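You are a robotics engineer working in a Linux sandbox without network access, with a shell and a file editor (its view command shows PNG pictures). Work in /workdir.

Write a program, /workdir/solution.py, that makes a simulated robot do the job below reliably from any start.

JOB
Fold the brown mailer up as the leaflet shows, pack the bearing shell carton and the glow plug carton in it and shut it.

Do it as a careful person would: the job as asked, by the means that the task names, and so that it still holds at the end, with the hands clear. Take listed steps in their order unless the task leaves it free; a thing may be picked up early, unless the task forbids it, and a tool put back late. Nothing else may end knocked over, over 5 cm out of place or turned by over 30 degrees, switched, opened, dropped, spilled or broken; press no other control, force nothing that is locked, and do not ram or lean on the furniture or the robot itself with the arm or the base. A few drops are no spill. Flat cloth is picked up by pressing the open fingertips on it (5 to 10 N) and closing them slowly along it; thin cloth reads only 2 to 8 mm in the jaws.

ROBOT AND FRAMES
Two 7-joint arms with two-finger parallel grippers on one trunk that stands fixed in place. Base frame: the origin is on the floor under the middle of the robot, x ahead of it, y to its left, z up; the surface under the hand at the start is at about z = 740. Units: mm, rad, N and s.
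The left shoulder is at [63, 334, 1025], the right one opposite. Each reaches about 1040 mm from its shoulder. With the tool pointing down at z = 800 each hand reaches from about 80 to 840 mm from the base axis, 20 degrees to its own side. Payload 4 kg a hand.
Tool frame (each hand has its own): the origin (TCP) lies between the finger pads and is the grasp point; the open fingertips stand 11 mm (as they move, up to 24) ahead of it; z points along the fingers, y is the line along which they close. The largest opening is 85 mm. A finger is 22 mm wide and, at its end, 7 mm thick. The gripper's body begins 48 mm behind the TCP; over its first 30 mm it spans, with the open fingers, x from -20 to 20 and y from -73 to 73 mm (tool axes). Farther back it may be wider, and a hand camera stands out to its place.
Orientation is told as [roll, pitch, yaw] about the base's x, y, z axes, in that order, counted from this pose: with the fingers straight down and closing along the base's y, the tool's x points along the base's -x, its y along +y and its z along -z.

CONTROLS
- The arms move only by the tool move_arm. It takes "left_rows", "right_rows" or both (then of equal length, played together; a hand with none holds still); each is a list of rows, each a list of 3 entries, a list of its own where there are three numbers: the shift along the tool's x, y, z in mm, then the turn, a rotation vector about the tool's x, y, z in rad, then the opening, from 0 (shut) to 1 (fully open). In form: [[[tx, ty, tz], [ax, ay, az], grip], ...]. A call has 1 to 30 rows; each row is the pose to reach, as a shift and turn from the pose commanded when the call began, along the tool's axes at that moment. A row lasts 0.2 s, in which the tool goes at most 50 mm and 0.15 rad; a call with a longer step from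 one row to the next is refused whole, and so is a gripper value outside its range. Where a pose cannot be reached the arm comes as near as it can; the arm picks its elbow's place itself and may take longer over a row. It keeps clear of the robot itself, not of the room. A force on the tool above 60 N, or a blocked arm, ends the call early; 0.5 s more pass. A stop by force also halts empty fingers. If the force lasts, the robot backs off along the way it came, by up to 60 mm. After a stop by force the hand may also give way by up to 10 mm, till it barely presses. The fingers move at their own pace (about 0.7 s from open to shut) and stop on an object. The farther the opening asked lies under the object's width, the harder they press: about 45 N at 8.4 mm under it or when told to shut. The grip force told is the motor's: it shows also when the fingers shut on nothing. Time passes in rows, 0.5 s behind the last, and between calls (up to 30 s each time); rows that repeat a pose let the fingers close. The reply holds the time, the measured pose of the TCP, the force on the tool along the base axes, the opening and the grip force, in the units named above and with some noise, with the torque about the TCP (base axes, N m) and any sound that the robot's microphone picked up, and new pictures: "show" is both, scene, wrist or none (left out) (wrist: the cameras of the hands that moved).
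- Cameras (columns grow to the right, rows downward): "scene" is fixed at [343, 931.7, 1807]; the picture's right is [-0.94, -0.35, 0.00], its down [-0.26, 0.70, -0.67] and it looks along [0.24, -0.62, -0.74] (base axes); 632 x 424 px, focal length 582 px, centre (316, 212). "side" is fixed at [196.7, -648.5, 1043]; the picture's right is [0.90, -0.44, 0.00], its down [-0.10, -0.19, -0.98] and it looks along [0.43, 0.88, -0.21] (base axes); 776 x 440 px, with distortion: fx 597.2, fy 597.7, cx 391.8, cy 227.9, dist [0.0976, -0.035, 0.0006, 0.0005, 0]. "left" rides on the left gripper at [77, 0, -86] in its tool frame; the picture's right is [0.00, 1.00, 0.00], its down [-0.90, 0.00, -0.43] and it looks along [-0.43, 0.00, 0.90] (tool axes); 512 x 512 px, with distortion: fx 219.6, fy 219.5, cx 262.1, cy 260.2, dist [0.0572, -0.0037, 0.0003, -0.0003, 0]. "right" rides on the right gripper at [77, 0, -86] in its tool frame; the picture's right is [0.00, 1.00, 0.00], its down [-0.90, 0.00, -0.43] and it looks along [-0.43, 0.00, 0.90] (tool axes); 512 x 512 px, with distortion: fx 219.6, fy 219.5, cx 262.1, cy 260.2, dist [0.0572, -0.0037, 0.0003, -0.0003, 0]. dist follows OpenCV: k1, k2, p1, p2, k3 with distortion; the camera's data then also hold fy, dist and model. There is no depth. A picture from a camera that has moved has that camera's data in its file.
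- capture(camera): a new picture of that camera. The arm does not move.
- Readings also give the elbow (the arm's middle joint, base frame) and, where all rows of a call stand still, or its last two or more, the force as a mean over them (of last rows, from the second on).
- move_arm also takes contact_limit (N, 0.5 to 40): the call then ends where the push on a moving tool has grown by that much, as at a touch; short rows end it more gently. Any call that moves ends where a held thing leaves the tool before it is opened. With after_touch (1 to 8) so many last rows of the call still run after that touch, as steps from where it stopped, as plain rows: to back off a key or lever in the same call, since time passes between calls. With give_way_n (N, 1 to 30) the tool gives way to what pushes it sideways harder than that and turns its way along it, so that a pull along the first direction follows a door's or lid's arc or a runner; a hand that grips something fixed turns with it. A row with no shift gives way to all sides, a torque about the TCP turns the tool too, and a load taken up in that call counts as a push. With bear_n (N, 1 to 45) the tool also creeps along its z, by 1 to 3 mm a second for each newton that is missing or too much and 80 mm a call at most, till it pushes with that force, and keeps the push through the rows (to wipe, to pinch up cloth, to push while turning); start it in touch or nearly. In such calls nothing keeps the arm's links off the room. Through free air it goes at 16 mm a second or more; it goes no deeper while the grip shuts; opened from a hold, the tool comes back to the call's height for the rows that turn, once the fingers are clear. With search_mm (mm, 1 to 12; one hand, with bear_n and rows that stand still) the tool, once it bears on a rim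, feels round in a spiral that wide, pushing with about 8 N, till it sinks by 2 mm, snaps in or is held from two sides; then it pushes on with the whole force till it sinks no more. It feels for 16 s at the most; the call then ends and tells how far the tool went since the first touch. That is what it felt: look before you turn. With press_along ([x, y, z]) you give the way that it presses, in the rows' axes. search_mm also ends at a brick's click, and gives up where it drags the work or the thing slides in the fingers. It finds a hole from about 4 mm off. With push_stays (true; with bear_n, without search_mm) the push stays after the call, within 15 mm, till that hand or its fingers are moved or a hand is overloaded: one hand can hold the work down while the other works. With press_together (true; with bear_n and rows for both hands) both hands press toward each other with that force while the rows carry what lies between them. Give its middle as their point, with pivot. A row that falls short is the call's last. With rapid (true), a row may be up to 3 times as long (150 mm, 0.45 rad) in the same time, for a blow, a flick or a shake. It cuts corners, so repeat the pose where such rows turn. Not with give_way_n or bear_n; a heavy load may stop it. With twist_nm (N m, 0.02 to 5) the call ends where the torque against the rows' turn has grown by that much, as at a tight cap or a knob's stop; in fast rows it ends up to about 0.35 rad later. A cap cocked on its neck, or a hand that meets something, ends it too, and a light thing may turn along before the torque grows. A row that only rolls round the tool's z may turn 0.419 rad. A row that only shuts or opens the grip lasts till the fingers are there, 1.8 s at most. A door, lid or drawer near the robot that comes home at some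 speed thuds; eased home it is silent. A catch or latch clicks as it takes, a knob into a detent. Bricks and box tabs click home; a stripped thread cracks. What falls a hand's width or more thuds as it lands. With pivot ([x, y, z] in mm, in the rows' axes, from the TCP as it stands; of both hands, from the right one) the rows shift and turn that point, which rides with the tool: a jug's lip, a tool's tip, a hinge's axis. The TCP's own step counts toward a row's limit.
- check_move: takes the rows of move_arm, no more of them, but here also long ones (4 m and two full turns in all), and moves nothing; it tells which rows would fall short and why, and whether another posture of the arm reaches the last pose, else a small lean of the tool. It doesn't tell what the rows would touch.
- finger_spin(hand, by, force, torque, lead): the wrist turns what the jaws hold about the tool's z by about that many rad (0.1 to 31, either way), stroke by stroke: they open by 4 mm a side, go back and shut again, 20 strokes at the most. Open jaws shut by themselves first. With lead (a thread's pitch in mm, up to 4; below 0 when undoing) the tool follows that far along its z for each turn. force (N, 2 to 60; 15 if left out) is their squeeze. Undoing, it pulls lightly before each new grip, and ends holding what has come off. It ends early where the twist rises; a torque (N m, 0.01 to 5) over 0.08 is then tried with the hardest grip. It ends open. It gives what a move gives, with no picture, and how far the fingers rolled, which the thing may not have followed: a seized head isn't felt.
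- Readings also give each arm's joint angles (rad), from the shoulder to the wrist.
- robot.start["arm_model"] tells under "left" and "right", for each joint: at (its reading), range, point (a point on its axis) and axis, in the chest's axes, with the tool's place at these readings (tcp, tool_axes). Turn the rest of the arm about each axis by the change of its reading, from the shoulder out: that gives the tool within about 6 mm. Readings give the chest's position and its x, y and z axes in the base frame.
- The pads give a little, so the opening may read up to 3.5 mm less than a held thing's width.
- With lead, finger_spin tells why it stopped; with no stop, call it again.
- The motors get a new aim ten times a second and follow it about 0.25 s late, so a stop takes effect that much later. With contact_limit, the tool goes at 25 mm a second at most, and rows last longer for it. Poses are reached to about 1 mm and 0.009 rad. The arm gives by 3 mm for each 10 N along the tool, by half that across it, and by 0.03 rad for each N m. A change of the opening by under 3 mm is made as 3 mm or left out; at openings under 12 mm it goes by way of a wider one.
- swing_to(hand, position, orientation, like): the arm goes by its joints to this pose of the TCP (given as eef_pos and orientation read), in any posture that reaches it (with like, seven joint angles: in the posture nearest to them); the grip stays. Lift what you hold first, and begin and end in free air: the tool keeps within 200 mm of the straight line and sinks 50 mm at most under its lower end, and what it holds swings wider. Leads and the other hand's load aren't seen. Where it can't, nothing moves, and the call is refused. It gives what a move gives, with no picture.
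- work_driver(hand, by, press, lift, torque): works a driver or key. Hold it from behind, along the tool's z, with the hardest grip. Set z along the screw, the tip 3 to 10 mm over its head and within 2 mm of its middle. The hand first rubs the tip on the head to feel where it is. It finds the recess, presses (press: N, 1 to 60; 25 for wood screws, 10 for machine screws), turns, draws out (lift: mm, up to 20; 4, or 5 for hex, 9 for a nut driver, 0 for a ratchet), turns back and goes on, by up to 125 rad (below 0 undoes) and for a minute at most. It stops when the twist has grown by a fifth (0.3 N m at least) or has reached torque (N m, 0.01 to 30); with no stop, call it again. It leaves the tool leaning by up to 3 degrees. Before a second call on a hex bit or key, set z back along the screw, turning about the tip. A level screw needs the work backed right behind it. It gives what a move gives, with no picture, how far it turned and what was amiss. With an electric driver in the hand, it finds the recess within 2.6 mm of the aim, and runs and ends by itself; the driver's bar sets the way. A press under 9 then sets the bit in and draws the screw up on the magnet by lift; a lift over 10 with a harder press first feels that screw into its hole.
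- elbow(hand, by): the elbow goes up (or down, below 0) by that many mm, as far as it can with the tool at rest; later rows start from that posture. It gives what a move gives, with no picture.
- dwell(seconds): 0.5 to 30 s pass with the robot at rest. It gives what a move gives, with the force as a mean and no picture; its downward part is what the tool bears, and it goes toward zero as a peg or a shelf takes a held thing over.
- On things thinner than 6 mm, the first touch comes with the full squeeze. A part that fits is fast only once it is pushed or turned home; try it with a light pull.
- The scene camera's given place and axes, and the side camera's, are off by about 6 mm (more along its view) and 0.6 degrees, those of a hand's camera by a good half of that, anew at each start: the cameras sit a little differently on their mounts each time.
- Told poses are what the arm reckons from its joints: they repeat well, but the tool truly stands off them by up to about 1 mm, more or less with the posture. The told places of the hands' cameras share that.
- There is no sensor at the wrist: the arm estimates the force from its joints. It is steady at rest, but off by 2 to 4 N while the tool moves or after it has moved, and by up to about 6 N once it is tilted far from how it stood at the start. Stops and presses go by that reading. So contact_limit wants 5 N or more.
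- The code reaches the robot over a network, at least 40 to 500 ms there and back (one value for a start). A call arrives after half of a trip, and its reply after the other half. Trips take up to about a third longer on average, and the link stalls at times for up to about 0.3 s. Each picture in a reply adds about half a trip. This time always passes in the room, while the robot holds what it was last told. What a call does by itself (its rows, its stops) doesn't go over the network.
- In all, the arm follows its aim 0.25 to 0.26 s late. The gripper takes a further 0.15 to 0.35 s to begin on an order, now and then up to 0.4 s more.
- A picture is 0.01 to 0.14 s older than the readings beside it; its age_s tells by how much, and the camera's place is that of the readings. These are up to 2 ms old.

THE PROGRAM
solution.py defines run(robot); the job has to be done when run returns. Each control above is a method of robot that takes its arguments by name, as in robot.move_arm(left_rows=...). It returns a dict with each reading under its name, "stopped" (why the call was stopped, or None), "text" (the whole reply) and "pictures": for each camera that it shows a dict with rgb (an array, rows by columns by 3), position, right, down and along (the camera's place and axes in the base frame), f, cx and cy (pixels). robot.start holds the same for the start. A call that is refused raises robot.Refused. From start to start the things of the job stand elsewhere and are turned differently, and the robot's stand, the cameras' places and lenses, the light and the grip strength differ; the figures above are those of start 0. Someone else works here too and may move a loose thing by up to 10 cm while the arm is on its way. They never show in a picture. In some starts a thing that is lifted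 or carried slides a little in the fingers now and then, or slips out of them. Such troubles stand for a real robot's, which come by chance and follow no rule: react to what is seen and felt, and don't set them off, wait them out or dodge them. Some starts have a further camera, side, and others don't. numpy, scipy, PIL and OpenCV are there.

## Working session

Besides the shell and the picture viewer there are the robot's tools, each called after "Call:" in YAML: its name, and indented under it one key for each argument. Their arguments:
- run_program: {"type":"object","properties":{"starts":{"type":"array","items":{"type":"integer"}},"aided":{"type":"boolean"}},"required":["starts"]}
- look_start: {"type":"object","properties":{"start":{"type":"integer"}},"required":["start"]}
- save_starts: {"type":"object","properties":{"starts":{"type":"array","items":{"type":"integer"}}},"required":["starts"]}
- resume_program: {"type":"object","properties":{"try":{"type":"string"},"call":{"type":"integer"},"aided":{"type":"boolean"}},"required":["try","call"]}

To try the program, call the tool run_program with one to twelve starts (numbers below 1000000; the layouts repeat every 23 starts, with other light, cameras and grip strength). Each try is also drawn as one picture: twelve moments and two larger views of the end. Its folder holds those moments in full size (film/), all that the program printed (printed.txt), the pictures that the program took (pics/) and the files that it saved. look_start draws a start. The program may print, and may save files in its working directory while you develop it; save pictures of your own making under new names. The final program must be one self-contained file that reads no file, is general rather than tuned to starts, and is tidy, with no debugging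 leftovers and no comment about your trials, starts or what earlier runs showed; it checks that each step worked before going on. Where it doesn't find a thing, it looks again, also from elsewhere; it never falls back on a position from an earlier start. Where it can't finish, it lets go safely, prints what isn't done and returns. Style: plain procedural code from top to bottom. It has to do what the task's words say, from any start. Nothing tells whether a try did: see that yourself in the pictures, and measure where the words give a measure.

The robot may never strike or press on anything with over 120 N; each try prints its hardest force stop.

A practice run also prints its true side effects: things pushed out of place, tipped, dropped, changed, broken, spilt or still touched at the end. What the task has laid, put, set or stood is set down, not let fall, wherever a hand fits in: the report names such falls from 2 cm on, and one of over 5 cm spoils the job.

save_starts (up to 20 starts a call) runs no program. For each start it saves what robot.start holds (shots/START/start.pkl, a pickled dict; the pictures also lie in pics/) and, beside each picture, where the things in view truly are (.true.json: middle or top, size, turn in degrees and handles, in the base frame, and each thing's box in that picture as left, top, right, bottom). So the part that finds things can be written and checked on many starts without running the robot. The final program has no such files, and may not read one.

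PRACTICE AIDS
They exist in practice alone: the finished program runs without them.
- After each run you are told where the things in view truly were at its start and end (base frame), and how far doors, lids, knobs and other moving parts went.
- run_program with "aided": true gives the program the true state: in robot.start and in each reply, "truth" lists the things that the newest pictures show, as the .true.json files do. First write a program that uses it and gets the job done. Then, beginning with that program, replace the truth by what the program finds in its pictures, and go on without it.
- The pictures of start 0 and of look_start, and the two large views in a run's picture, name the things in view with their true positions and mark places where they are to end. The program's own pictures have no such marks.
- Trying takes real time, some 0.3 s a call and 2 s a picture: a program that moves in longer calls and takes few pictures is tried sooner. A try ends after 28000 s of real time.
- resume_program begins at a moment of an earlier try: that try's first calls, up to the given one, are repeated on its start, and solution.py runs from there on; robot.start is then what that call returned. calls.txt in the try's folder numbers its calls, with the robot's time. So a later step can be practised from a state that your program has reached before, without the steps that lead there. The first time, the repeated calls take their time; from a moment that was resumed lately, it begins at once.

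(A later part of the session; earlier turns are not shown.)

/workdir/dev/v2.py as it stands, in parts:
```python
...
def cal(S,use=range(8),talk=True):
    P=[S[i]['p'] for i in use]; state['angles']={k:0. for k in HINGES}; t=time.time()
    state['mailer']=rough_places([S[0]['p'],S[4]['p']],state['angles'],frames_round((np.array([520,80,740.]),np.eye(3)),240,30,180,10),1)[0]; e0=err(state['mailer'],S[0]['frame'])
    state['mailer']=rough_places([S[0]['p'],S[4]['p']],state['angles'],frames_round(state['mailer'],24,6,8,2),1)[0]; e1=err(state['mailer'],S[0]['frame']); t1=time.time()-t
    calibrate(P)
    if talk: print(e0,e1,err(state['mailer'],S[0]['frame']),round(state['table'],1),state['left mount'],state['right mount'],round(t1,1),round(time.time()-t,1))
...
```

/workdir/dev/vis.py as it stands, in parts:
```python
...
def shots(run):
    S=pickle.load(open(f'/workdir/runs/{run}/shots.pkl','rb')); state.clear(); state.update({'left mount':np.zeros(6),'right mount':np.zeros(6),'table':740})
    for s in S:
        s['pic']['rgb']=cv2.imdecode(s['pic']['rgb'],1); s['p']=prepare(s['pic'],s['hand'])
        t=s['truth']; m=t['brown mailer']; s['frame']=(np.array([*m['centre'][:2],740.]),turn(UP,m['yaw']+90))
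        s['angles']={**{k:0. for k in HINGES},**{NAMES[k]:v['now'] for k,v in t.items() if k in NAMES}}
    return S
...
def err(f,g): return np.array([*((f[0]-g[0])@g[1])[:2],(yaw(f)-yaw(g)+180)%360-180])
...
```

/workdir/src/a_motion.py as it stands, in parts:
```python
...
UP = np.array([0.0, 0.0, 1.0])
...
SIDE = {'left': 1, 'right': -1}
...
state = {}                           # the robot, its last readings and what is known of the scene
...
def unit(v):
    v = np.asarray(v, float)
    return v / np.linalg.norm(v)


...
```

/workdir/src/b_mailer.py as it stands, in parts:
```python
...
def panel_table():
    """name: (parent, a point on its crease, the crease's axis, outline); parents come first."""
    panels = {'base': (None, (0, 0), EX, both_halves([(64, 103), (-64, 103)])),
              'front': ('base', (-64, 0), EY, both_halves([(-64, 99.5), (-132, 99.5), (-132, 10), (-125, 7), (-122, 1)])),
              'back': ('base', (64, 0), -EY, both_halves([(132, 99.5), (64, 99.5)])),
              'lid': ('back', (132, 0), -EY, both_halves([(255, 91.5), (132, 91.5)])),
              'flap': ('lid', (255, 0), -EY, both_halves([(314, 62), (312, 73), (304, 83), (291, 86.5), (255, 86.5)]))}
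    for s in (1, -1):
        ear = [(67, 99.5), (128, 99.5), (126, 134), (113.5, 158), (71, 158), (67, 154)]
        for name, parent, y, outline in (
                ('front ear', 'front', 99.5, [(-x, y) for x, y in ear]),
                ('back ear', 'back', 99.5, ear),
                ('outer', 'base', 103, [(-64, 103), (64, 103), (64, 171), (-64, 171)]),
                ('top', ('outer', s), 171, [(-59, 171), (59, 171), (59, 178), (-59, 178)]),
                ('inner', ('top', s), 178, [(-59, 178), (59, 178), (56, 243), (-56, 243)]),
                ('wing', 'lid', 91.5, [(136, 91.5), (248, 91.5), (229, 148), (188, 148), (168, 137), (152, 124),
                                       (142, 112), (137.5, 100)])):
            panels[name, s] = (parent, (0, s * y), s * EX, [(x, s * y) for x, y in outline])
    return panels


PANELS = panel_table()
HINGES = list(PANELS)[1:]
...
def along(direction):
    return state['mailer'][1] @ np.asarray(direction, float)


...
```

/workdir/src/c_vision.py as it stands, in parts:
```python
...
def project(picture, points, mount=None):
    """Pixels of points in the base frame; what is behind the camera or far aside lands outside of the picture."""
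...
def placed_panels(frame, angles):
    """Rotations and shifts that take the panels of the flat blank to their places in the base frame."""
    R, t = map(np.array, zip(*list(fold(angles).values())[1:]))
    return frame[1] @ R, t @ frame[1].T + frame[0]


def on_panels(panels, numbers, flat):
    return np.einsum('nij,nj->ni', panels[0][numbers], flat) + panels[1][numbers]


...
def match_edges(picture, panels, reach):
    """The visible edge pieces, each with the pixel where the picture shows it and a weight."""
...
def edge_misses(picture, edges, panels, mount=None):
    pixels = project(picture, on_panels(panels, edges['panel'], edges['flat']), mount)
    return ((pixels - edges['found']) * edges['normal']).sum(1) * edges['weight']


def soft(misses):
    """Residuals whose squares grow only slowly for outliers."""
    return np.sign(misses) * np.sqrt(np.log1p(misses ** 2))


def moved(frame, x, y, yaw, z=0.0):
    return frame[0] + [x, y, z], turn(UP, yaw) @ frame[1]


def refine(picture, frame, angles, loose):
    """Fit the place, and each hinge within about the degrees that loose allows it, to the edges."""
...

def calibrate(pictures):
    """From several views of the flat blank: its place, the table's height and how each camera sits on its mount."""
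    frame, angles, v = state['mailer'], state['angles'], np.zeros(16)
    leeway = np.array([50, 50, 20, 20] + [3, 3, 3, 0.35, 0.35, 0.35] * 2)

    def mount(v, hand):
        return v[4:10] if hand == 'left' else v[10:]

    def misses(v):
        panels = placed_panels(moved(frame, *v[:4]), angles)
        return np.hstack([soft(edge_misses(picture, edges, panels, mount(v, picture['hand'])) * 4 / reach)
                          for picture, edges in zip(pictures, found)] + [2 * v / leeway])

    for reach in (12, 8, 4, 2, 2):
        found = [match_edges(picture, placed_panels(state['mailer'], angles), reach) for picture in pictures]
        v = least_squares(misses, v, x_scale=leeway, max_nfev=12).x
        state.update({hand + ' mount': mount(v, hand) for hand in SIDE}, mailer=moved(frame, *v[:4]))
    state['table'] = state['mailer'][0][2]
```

```bash
cd /workdir && for r in 041_start1 041_start12 041_start14 041_start18 042_start0; do grep -A1 "contact_limit': 6" runs/$r/log.txt | grep tip | cut -c1-75 | tr -s ' ' | tr '\n' '|'; echo; done; cat > dev/v3.py <<'E'
exec(open('dev/v2.py').read().split("if __name__")[0])
# residual pattern along the outline over all survey pictures
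acc={}
for r in ('041_start1','041_start12','041_start14','041_start18','042_start3','042_start0'):
    S=shots(r); cal(S,talk=False); panels=placed_panels(state['mailer'],state['angles'])
    for s in S[:8]:
        p=s['p']; e=match_edges(p,panels,2); m=((e['found']-e['pixels'])*e['normal']).sum(1)
        P=on_panels(panels,e['panel'],e['flat']); 
        for i in np.where(e['outline']&(e['strength']>.6))[0]:
            k=np.argmin(np.linalg.norm(EDGE_MIDDLE[:,:2]-e['flat'][i,:2],axis=1)); n=unit(np.cross(UP,EDGE_SPAN[k])); sc=abs((project(p,P[i]+along(n))-e['pixels'][i])@e['normal'][i])
            if sc>.35: acc.setdefault((k,e['flat'][i,2]>1.5),[]).append(m[i]/sc)
rows={}
for (k,top),v in acc.items():
    name=list(PANELS)[EDGE_PANEL[k]]; d=np.round(unit(EDGE_SPAN[k]*[1,np.sign(EDGE_MIDDLE[k,1]) if not isinstance(name,str) else 1,1])[:2],1); rows.setdefault((name if isinstance(name,str) else name[0],tuple(d.tolist())),{}).setdefault(top,[]).extend(v)
for k,v in sorted(rows.items()): print(k,{('top' if t else 'bot'):(round(float(np.median(x)),1),len(x)) for t,x in v.items()})
E
python dev/v3.py
```

```text
 r tip [-226.8, -424.3, 5.2] F [0.7, 0.1, -1.0] gap 52.0 q [1.97, -0.96| r tip [25.2, 9.4, 4.6] F [0.7, -0.8, 1.1] gap 85.1 q [0.42, 1.08, -0.7| l tip [-151.9, 25.3, -0.2] F [0.2, -2.0, 0.2] gap 0.0 q [0.64, 0.77, -|
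 r tip [153.3, -598.5, 5.7] F [0.6, 0.7, 1.1] gap 52.1 q [-0.76, 0.87, | l tip [26.0, -9.7, 4.5] F [-1.7, 1.2, 0.0] gap 85.3 q [0.0, 1.14, -0.7| r tip [-150.2, -24.9, -0.2] F [-0.1, 0.2, 1.5] gap 0.0 q [0.69, 1.15, |
 r tip [-77.7, -502.6, 5.6] F [-0.1, -0.2, -2.7] gap 51.8 q [-0.79, 0.8| l tip [63.8, 386.7, 4.9] F [0.3, -0.5, 0.8] gap 23.7 q [2.05, -1.29, 1| r tip [25.3, 9.8, 4.1] F [-1.3, 0.2, 0.2] gap 85.1 q [0.42, 1.18, -0.7| l tip [-150.4, 24.0, -0.1] F [0.6, -0.9, 1.3] gap 0.0 q [0.38, 0.74, -|
 r tip [76.3, -512.8, 4.7] F [1.2, 0.3, 0.0] gap 52.0 q [-0.31, 0.83, -| l tip [-141.2, 359.6, 5.5] F [-1.7, 0.8, -0.4] gap 23.5 q [2.23, -1.31| l tip [25.6, -10.5, 4.3] F [0.6, 0.0, 0.4] gap 85.2 q [0.25, 1.32, -0.| r tip [-151.0, -25.2, -0.5] F [-0.3, 0.8, -2.0] gap 0.0 q [0.44, 1.05,|
 r tip [72.2, -596.7, 4.5] F [0.5, -1.6, 2.0] gap 52.0 q [2.11, -1.19, | l tip [24.8, -8.9, 4.9] F [1.0, 1.1, 3.0] gap 85.1 q [0.02, 1.11, -0.7| r tip [-150.9, -24.9, -8.0] F [-0.5, 0.6, 2.6] gap 0.0 q [0.64, 1.09, | r tip [4.0, -27.8, 8.5] F [0.2, -0.2, 2.0] gap 52.0 q [0.06, 1.14, -1.| l tip [2.8, 45.1, 8.4] F [1.3, -0.7, 1.9] gap 23.6 q [0.27, 0.85, -0.6| r tip [0.5, -107.6, 68.5] F [-0.8, -0.9, 3.7] gap 85.1 q [2.54, -1.16,|
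('back ear', (-1.0, 0.0)) {'bot': (0.3, 107), 'top': (0.0, 227)}
('back ear', (-0.7, -0.7)) {'bot': (-0.4, 13), 'top': (-0.9, 32)}
('back ear', (-0.5, 0.9)) {'bot': (0.4, 27), 'top': (0.0, 173)}
('back ear', (-0.1, 1.0)) {'bot': (0.4, 28), 'top': (0.0, 299)}
('flap', (-1.0, 0.0)) {'bot': (0.5, 52), 'top': (0.7, 52)}
('flap', (-1.0, 0.3)) {'bot': (0.6, 9), 'top': (0.7, 11)}
('flap', (-0.6, 0.8)) {'top': (1.0, 15), 'bot': (0.8, 1)}
('flap', (-0.2, 1.0)) {'top': (0.8, 21)}
('flap', (0.0, 1.0)) {'top': (0.7, 287)}
('flap', (0.2, 1.0)) {'top': (0.6, 20)}
('flap', (0.6, 0.8)) {'top': (0.8, 21), 'bot': (2.4, 1)}
('flap', (1.0, 0.0)) {'top': (0.0, 56), 'bot': (0.0, 48)}
('flap', (1.0, 0.3)) {'top': (0.0, 12), 'bot': (0.4, 12)}
('front', (-0.9, -0.4)) {'bot': (-1.1, 19), 'top': (-1.1, 20)}
('front', (-0.4, -0.9)) {'top': (-0.8, 27), 'bot': (-0.9, 16)}
('front', (0.0, -1.0)) {'top': (-0.5, 625), 'bot': (-0.7, 196)}
('front', (0.4, -0.9)) {'top': (-0.8, 27), 'bot': (-1.1, 14)}
('front', (0.9, -0.4)) {'top': (-1.3, 24), 'bot': (-1.5, 13)}
('front ear', (0.1, 1.0)) {'top': (0.8, 232), 'bot': (0.5, 56)}
('front ear', (0.5, 0.9)) {'top': (0.0, 177), 'bot': (1.4, 22)}
('front ear', (0.7, -0.7)) {'top': (-0.5, 38), 'bot': (-0.4, 9)}
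('front ear', (1.0, 0.0)) {'bot': (0.4, 102), 'top': (0.3, 222)}
('inner', (-1.0, 0.0)) {'top': (0.0, 557), 'bot': (0.8, 100)}
('inner', (-0.0, -1.0)) {'top': (1.4, 262), 'bot': (1.3, 228)}
('inner', (-0.0, 1.0)) {'bot': (1.0, 196), 'top': (0.8, 344)}
('lid', (-1.0, 0.0)) {'bot': (0.0, 9), 'top': (0.0, 17)}
('lid', (0.0, 1.0)) {'top': (-0.3, 6)}
('lid', (1.0, 0.0)) {'top': (0.0, 19), 'bot': (0.4, 8)}
('outer', (0.0, -1.0)) {'top': (0.6, 78), 'bot': (0.4, 57)}
('outer', (0.0, 1.0)) {'bot': (0.0, 50), 'top': (0.0, 98)}
('top', (0.0, -1.0)) {'top': (1.5, 44), 'bot': (1.3, 36)}
('top', (0.0, 1.0)) {'bot': (1.3, 33), 'top': (0.9, 53)}
('wing', (-1.0, 0.0)) {'bot': (1.2, 106), 'top': (0.9, 182)}
('wing', (-0.9, -0.5)) {'bot': (1.5, 117), 'top': (1.6, 96)}
('wing', (-0.8, -0.6)) {'bot': (1.3, 92), 'top': (1.3, 68)}
('wing', (-0.6, -0.8)) {'bot': (1.4, 110), 'top': (1.4, 62)}
('wing', (-0.4, -0.9)) {'top': (1.4, 16), 'bot': (1.2, 70)}
('wing', (-0.3, 0.9)) {'top': (-0.7, 339)}
('wing', (-0.2, -1.0)) {'bot': (1.3, 3)}
```

```bash
cd /workdir && python - <<'E'
a=open('src/b_mailer.py').read()
a=a.replace("[(-64, 99.5), (-132, 99.5), (-132, 10), (-125, 7), (-122, 1)]","[(-64, 99.5), (-131.5, 99.5), (-131.5, 10), (-124, 7), (-121, 1)]")
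a=a.replace("[(314, 62), (312, 73), (304, 83), (291, 86.5), (255, 86.5)]","[(314.5, 62), (312.5, 73), (304.5, 84), (291, 87), (255, 87)]")
a=a.replace("[(-59, 171), (59, 171), (59, 178), (-59, 178)]","[(-60, 171), (60, 171), (60, 178), (-60, 178)]")
a=a.replace("[(-59, 178), (59, 178), (56, 243), (-56, 243)]","[(-60, 178), (60, 178), (57, 243), (-57, 243)]")
a=a.replace("""[(136, 91.5), (248, 91.5), (229, 148), (188, 148), (168, 137), (152, 124),
                                       (142, 112), (137.5, 100)]""","""[(135, 91.5), (247, 91.5), (228, 149), (187.5, 149), (167, 138), (151, 125),
                                       (141, 113), (136, 100)]""")
open('src/b_mailer.py','w').write(a)
a=open('src/c_vision.py').read()
i=a.index('def calibrate')
a=a[:i]+'''def calibrate(pictures):
    """From several views of the flat blank: its place, and how each camera sits on its mount."""
    frame, angles, v = state['mailer'], state['angles'], np.zeros(15)
    leeway = np.array([50, 50, 20] + [3, 3, 8, 0.35, 0.35, 0.35] * 2)

    def mount(v, hand):
        return v[3:9] if hand == 'left' else v[9:]

    def misses(v):
        panels = placed_panels(moved(frame, *v[:3]), angles)
        return np.hstack([soft(edge_misses(picture, edges, panels, mount(v, picture['hand'])) * 4 / reach)
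                          for picture, edges in zip(pictures, found)] + [2 * v / leeway])

    for reach in (12, 8, 4, 2, 2):
        found = [match_edges(picture, placed_panels(state['mailer'], angles), reach) for picture in pictures]
        v = least_squares(misses, v, x_scale=leeway, max_nfev=12).x
        state.update({hand + ' mount': mount(v, hand) for hand in SIDE}, mailer=moved(frame, *v[:3]))
'''
a=a.replace("def moved(frame, x, y, yaw, z=0.0):\n    return frame[0] + [x, y, z]","def moved(frame, x, y, yaw):\n    return frame[0] + [x, y, 0]")
open('src/c_vision.py','w').write(a)
E
cat > dev/v4.py <<'E'
exec(open('dev/v2.py').read().split("if __name__")[0])
for r in ('041_start1','041_start12','041_start14','041_start18','042_start3','042_start0'):
  S=shots(r); print(r)
  for use in (range(8),(0,1,2,4,5,6),(0,1,4,5)):
    state['left mount']=state['right mount']=np.zeros(6); cal(S,use,False); E={'left':[],'right':[]}
    for i,s in enumerate(S):
      if s['kind'] in('search','check'):
        f,a=refine(s['p'],s['frame'],s['angles'],{k:4 for k in HINGES}); E[s['hand']].append(err(f,s['frame']))
    print('  ',err(state['mailer'],S[0]['frame']),state['left mount'][:3],state['right mount'][:3],*[f'{h[0]} {np.mean(e,0)} sd{np.std(e,0)[:2]}' for h,e in E.items() if e])
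E
python dev/v4.py
```

```text
041_start1
   [0.25 0.62 0.38] [ 0.57 -1.97 14.25] [  4.13   2.26 -10.36] l [-1.98 -0.2   0.04] sd[0.96 0.4 ] r [-0.6   1.64 -0.11] sd[0.18 0.66]
   [0.6  0.44 0.41] [ 0.99 -2.34 14.13] [  3.5    2.8  -10.03] l [-1.9  -0.02  0.05] sd[1.26 0.28] r [-0.61  2.23 -0.05] sd[0.41 0.68]
   [0.29 0.17 0.41] [ 0.9  -2.35 14.46] [  4.03   2.24 -10.23] l [-1.93 -0.31  0.03] sd[0.99 0.1 ] r [-0.45  1.85 -0.05] sd[0.08 0.5 ]
041_start12
   [1.12 0.79 0.43] [-0.56 -1.77 -0.83] [ 1.35 -2.71  5.76] l [-0.2   0.66  0.49] sd[0. 0.] r [-0.1   1.02  0.11] sd[1.59 0.88]
   [1.11 1.11 0.38] [-0.23 -1.51 -0.81] [ 1.3  -3.1   6.05] l [-0.4   0.31  0.5 ] sd[0. 0.] r [-0.24  1.05  0.08] sd[1.51 0.96]
   [-0.59 -0.85  0.4 ] [-1.91 -1.19 -0.21] [ 2.9  -3.15  5.05] l [-1.29  2.22  0.49] sd[0. 0.] r [-1.82  1.08  0.08] sd[0.79 1.72]
041_start14
   [ 1.58 -0.14 -0.46] [ 3.   -1.21  1.26] [-1.56 -3.09  2.08] l [-3.08  0.32  0.36] sd[0. 0.] r [ 0.43 -0.8  -0.36] sd[1.31 0.71]
   [ 2.02  0.05 -0.46] [ 3.13 -1.79  1.62] [-1.35 -3.05  2.4 ] l [-3.17  0.68  0.37] sd[0. 0.] r [ 0.32 -0.56 -0.39] sd[1.3  0.95]
   [-3.6  -0.8  -0.49] [-1.31 -1.72  2.77] [ 3.25 -3.18  1.18] l [-1.93 -4.14  0.38] sd[0. 0.] r [-2.85 -3.11 -0.41] sd[3.36 2.47]
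041_start18
   [-0.47 -0.17  0.26] [ 0.03 -2.23  3.35] [-0.59  1.32 -2.13] l [0.14 1.24 0.14] sd[0. 0.] r [-2.52 -1.37  0.18] sd[1.61 0.48]
   [-0.08 -0.02  0.28] [-0.48 -2.04  3.46] [-0.2   2.13 -1.74] l [-0.11  1.52  0.14] sd[0. 0.] r [-2.34 -0.87  0.16] sd[1.34 0.57]
   [-3.26 -1.47  0.36] [-3.1  -1.35  3.96] [ 2.    1.03 -1.67] l [-1.27  4.36  0.28] sd[0. 0.] r [-4.19 -0.07  0.21] sd[0.75 1.02]
042_start3
   [ 1.27  0.51 -0.21] [ 2.5  -4.36 11.79] [ 3.72 -7.6   0.36]
   [ 1.83  0.94 -0.24] [ 3.32 -4.89 11.36] [ 3.09 -7.27  0.88]
   [-3.08 -0.6  -0.23] [-1.17 -3.95 13.89] [ 5.12 -7.46 -2.08]
042_start0
   [0.7  0.36 0.29] [-2.64 -6.1   5.55] [-2.82 -2.41  2.46] l [ 0.13 -1.85  0.09] sd[0.84 1.81] r [0.72 1.23 0.01] sd[1.78 0.98]
   [1.31 1.06 0.15] [-1.45 -4.44  6.14] [-3.61 -2.32  2.74] l [ 0.91 -2.72  0.02] sd[0.94 2.01] r [ 0.92  1.7  -0.08] sd[1.54 1.22]
   [-3.9  -0.31  0.1 ] [-5.01 -5.1   4.62] [ 1.19 -2.31  2.57] l [-3.49 -1.83 -0.13] sd[1.39 1.89] r [-3.95  2.05 -0.11] sd[1.71 1.38]
```

```bash
cd /workdir && ls && ls src dev && wc -l src/*.py && cat src/a_motion.py
```

```text
__pycache__
dev
lg
mk
pics
runs
shots
solution.py
src
start0
summ.py
dev:
aided.py
cam.py
clear.py
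col.py
e1.py
e2.py
e3.py
fitik.py
lay.py
mont.py
o1.py
o2.py
o3.py
o4.py
o5.py
off.py
old
outl.py
outl2.py
show.py
top.py
v1.py
v2.py
v3.py
v4.py
vis.py
x.py

src:
a_motion.py
b_mailer.py
c_vision.py
d_looks.py
e_folds.py
f_pack.py
  231 src/a_motion.py
   87 src/b_mailer.py
  268 src/c_vision.py
   36 src/d_looks.py
  412 src/e_folds.py
   86 src/f_pack.py
 1120 total
import math

import cv2
import numpy as np
from scipy.optimize import least_squares
from scipy.spatial.transform import Rotation

UP = np.array([0.0, 0.0, 1.0])
EX, EY = np.array([1.0, 0.0, 0.0]), np.array([0.0, 1.0, 0.0])
TOOL_DOWN = np.diag([-1.0, 1.0, -1.0])
WRIST = 309.0                        # wrist centre behind the TCP
SIDE = {'left': 1, 'right': -1}
HAND = {1: 'left', -1: 'right'}

state = {}                           # the robot, its last readings and what is known of the scene


class Trouble(Exception):
    """A step could not be done."""


# ---------------------------------------------------------------- geometry

def unit(v):
    v = np.asarray(v, float)
    return v / np.linalg.norm(v)


def turn(axis, degrees):
    return cv2.Rodrigues(unit(axis) * math.radians(degrees))[0]


def sind(degrees):
    return math.sin(math.radians(degrees))


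def cosd(degrees):
    return math.cos(math.radians(degrees))


def axes(fingers, camera):
    """Tool axes with the fingers along one direction and the camera side toward another."""
    z = unit(fingers)
    y = unit(np.cross(z, camera))
    return np.column_stack([np.cross(y, z), y, z])


def reach_of_tips(grip):
    """How far the fingertips stand ahead of the TCP at this opening."""
    return math.sqrt(57.5 ** 2 - (42.5 * grip - 5.5) ** 2) - 33.0


def between(start, keys, step=45.0, swing=0.14):
    """Evenly spaced poses from start through the key poses; the grip goes along where both ends name one."""
    poses = []
    for end in keys:
        spin = Rotation.from_matrix(start[1].T @ end[1]).as_rotvec()
        n = max(1, math.ceil(max(np.linalg.norm(end[0] - start[0]) / step, np.linalg.norm(spin) / swing)))
        for k in range(1, n + 1):
            poses.append((start[0] + (end[0] - start[0]) * k / n,
                          start[1] @ Rotation.from_rotvec(spin * k / n).as_matrix(),
                          *[a + (b - a) * k / n for a, b in zip(start[2:] or end[2:], end[2:])]))
        start = end
    return poses


def shifted(pose, by):
    return (pose[0] + np.asarray(by, float), *pose[1:])


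def drawn_back(pose, by):
    return shifted(pose, -by * pose[1][:, 2])


# ---------------------------------------------------------------- arm postures

def chain(hand, q):
    """Tool place, tool axes, joint points and joint axes for a batch of joint angles."""
    model = state['robot'].start['arm_model'][hand]
    R = np.tile(np.eye(3), (len(q), 1, 1))
    t = np.tile(np.array(state['robot'].start['chest position'], float), (len(q), 1))
    points, hinges = [], []
    for j in range(7):
        axis, point = unit(model['axis'][j]), np.array(model['point'][j])
        points.append(R @ point + t)
        hinges.append(R @ axis)
        R = R @ Rotation.from_rotvec(np.outer(q[:, j] - model['at'][j], axis)).as_matrix()
        t = points[-1] - R @ point
    return (R @ np.array(model['tcp']) + t, R @ np.array(model['tool_axes']).T,
            np.stack(points, 1), np.stack(hinges, 1))


def follow(hand, q, pose, rounds, free=np.ones(7)):
    """Least-motion joint steps toward a pose, as the arm takes them."""
    for _ in range(rounds):
        tcp, R, points, hinges = chain(hand, q)
        error = np.hstack([(pose[0] - tcp) / 400, Rotation.from_matrix(pose[1] @ R.transpose(0, 2, 1)).as_rotvec()])
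        Jt = np.concatenate([np.cross(hinges, tcp[:, None] - points) / 400, hinges], 2) * free[:, None]
        step = (Jt @ np.linalg.solve(Jt.transpose(0, 2, 1) @ Jt + 1e-4 * np.eye(6), error[..., None]))[..., 0]
        q = q + step * np.minimum(1, 0.35 / (np.abs(step).max(1, keepdims=True) + 1e-9))
    return q, np.linalg.norm(error, axis=1) * 400, points


def along_links(points):
    """Points along upper arm, forearm and wrist."""
    k = np.linspace(0, 1, 6)[:, None]
    return np.concatenate([points[:, None, a] * (1 - k) + points[:, None, b] * k
                           for a, b in ((1, 3), (3, 5), (5, 6))], 1)


def postures_for(hand, pose):
    """Joint angles that reach the pose, with various elbows and both ways of the wrist."""
    seeds = np.array([[-0.4 * elbow, 0.5, elbow, 1.4, roll, bend, spin]
                      for elbow in np.linspace(-1.2, 1.2, 13)
                      for roll, bend in ((0, 1.2), (3, -1.2), (1.5, 1), (-1.5, 1), (1.5, -1), (-1.5, -1))
                      for spin in (0, 3)])
    q, error, _ = follow(hand, seeds, pose, 40, np.array([1.0, 1, 0, 1, 1, 1, 1]))
    q = (q[error < 1] + math.pi) % (2 * math.pi) - math.pi
    return q[np.unique(q.round(1), axis=0, return_index=True)[1]]


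def rest_pose(hand, R):
    """Where a hand waits and changes its posture: high up on its own side."""
    return np.array([400.0, 300.0 * SIDE[hand], 1430.0]) + WRIST * R[:, 2], R


def best_posture(hand, keys, other_angles=None):
    """The posture at rest that keeps most leeway (about rad) along the key poses: leeway, posture, last posture."""
    low, high = np.array(state['robot'].start['arm_model'][hand]['range']).T
    other = HAND[-SIDE[hand]]
    other_angles = state['last'][other + '_joint angles'] if other_angles is None else other_angles
    other_links = along_links(chain(other, np.array([other_angles]))[2])[0]
    rest = rest_pose(hand, keys[0][1])
    q = at_rest = postures_for(hand, rest)
    leeway, inward, poses = np.full(len(q), 0.5), np.zeros(len(q)), between(rest, keys, 30, 0.1)
    for pose in poses:
        q, error, points = follow(hand, q, pose, 3)
        links = along_links(points)
        apart = np.linalg.norm(links[:, :, None] - other_links, axis=3).min((1, 2))
        leeway = np.min([leeway, np.minimum(q - low, high - q).min(1), 0.6 - error / 3,
                         0.05 + 0.6 * np.abs(q[:, 5]), (apart - 110) / 200, (points[:, 3, 2] - 980) / 200,
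                         (np.hypot(links[..., 0] + 20, links[..., 1]).min(1) - 100) / 200], 0)
        inward += -SIDE[hand] * points[:, 3, 1] / len(poses)
    best = (np.minimum(leeway, 0.25) - inward / 3000).argmax()
    return leeway[best], at_rest[best], q[best]


# ---------------------------------------------------------------- moving

def keep(reply):
    state['last'] = reply
    state['clicks'] = state.get('clicks', 0) + sum(line.count('click') for line in reply['text'].split('\n')
                                                   if line.startswith('heard'))
    return reply


def pose_of(hand):
    last = state['last']
    return (np.array(last[hand + '_eef_pos'], float),
            Rotation.from_euler('xyz', last[hand + '_orientation']).as_matrix() @ TOOL_DOWN)


def force_on(hand):
    return np.array(state['last'][hand + '_force'], float)


def wait(seconds):
    return keep(state['robot'].dwell(seconds=seconds))


def play_hands(paths, loaded=False, **how):
    """Run equally long lists of poses as rows. Returns whether an arm was stopped.

    Rows count from the pose last commanded. In free air that is taken to be the measured one; an arm that
    is loaded stands off it, so there the last aim is used."""
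    for first in range(0, len(next(iter(paths.values()))), 30):
        rows = {}
        for hand, poses in paths.items():
            p, R = state[hand + ' aim'] if loaded or first else pose_of(hand)
            rows[hand + '_rows'] = []
            for pose in poses[first:first + 30]:
                state[hand + ' aim'] = pose[:2]
                if len(pose) > 2:
                    state[hand + ' grip'] = float(pose[2])
                rows[hand + '_rows'].append([(R.T @ (pose[0] - p)).tolist(),
                                             Rotation.from_matrix(R.T @ pose[1]).as_rotvec().tolist(),
                                             state[hand + ' grip']])
        if keep(state['robot'].move_arm(**rows, **how))['stopped']:
            for hand in paths:
                state[hand + ' aim'] = pose_of(hand)
            return True
    return False


def play(hand, poses, grip=None, **how):
    return play_hands({hand: poses if grip is None else [(*pose[:2], grip) for pose in poses]}, **how)


def move(hand, keys, grip=None, step=40.0, swing=0.11, **how):
    start = state[hand + ' aim'] if how.get('loaded') else pose_of(hand)
    return play(hand, between(start, keys, step, swing), grip, **how)


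def move_freely(hand, keys, grip=None, **how):
    """A move on which nothing should be met."""
    if move(hand, keys, grip, **how):
        raise Trouble('the %s hand was stopped on its way' % hand)


def set_grip(hand, grip):
    play(hand, [state[hand + ' aim']] * 5, grip, loaded=True)


def gap_of(hand):
    return state['last'][hand + '_finger_gap']


def take_posture(hand, keys):
    """From the rest pose, take the posture that suits these key poses best and go to the first."""
    rest = rest_pose(hand, keys[0][1])
    state['rating'], posture, _ = best_posture(hand, keys)
    keep(state['robot'].swing_to(hand=hand, position=rest[0].tolist(), like=posture.tolist(),
                                 orientation=Rotation.from_matrix(rest[1] @ TOOL_DOWN).as_euler('xyz').tolist()))
    move_freely(hand, keys[:1])


def go_to_rest(hand, *ways):
    """Leave by these shifts, one after the other, and go to the rest pose."""
    for way in ways:
        move(hand, [shifted(pose_of(hand), way)], step=25)
    move(hand, [rest_pose(hand, pose_of(hand)[1])])
```

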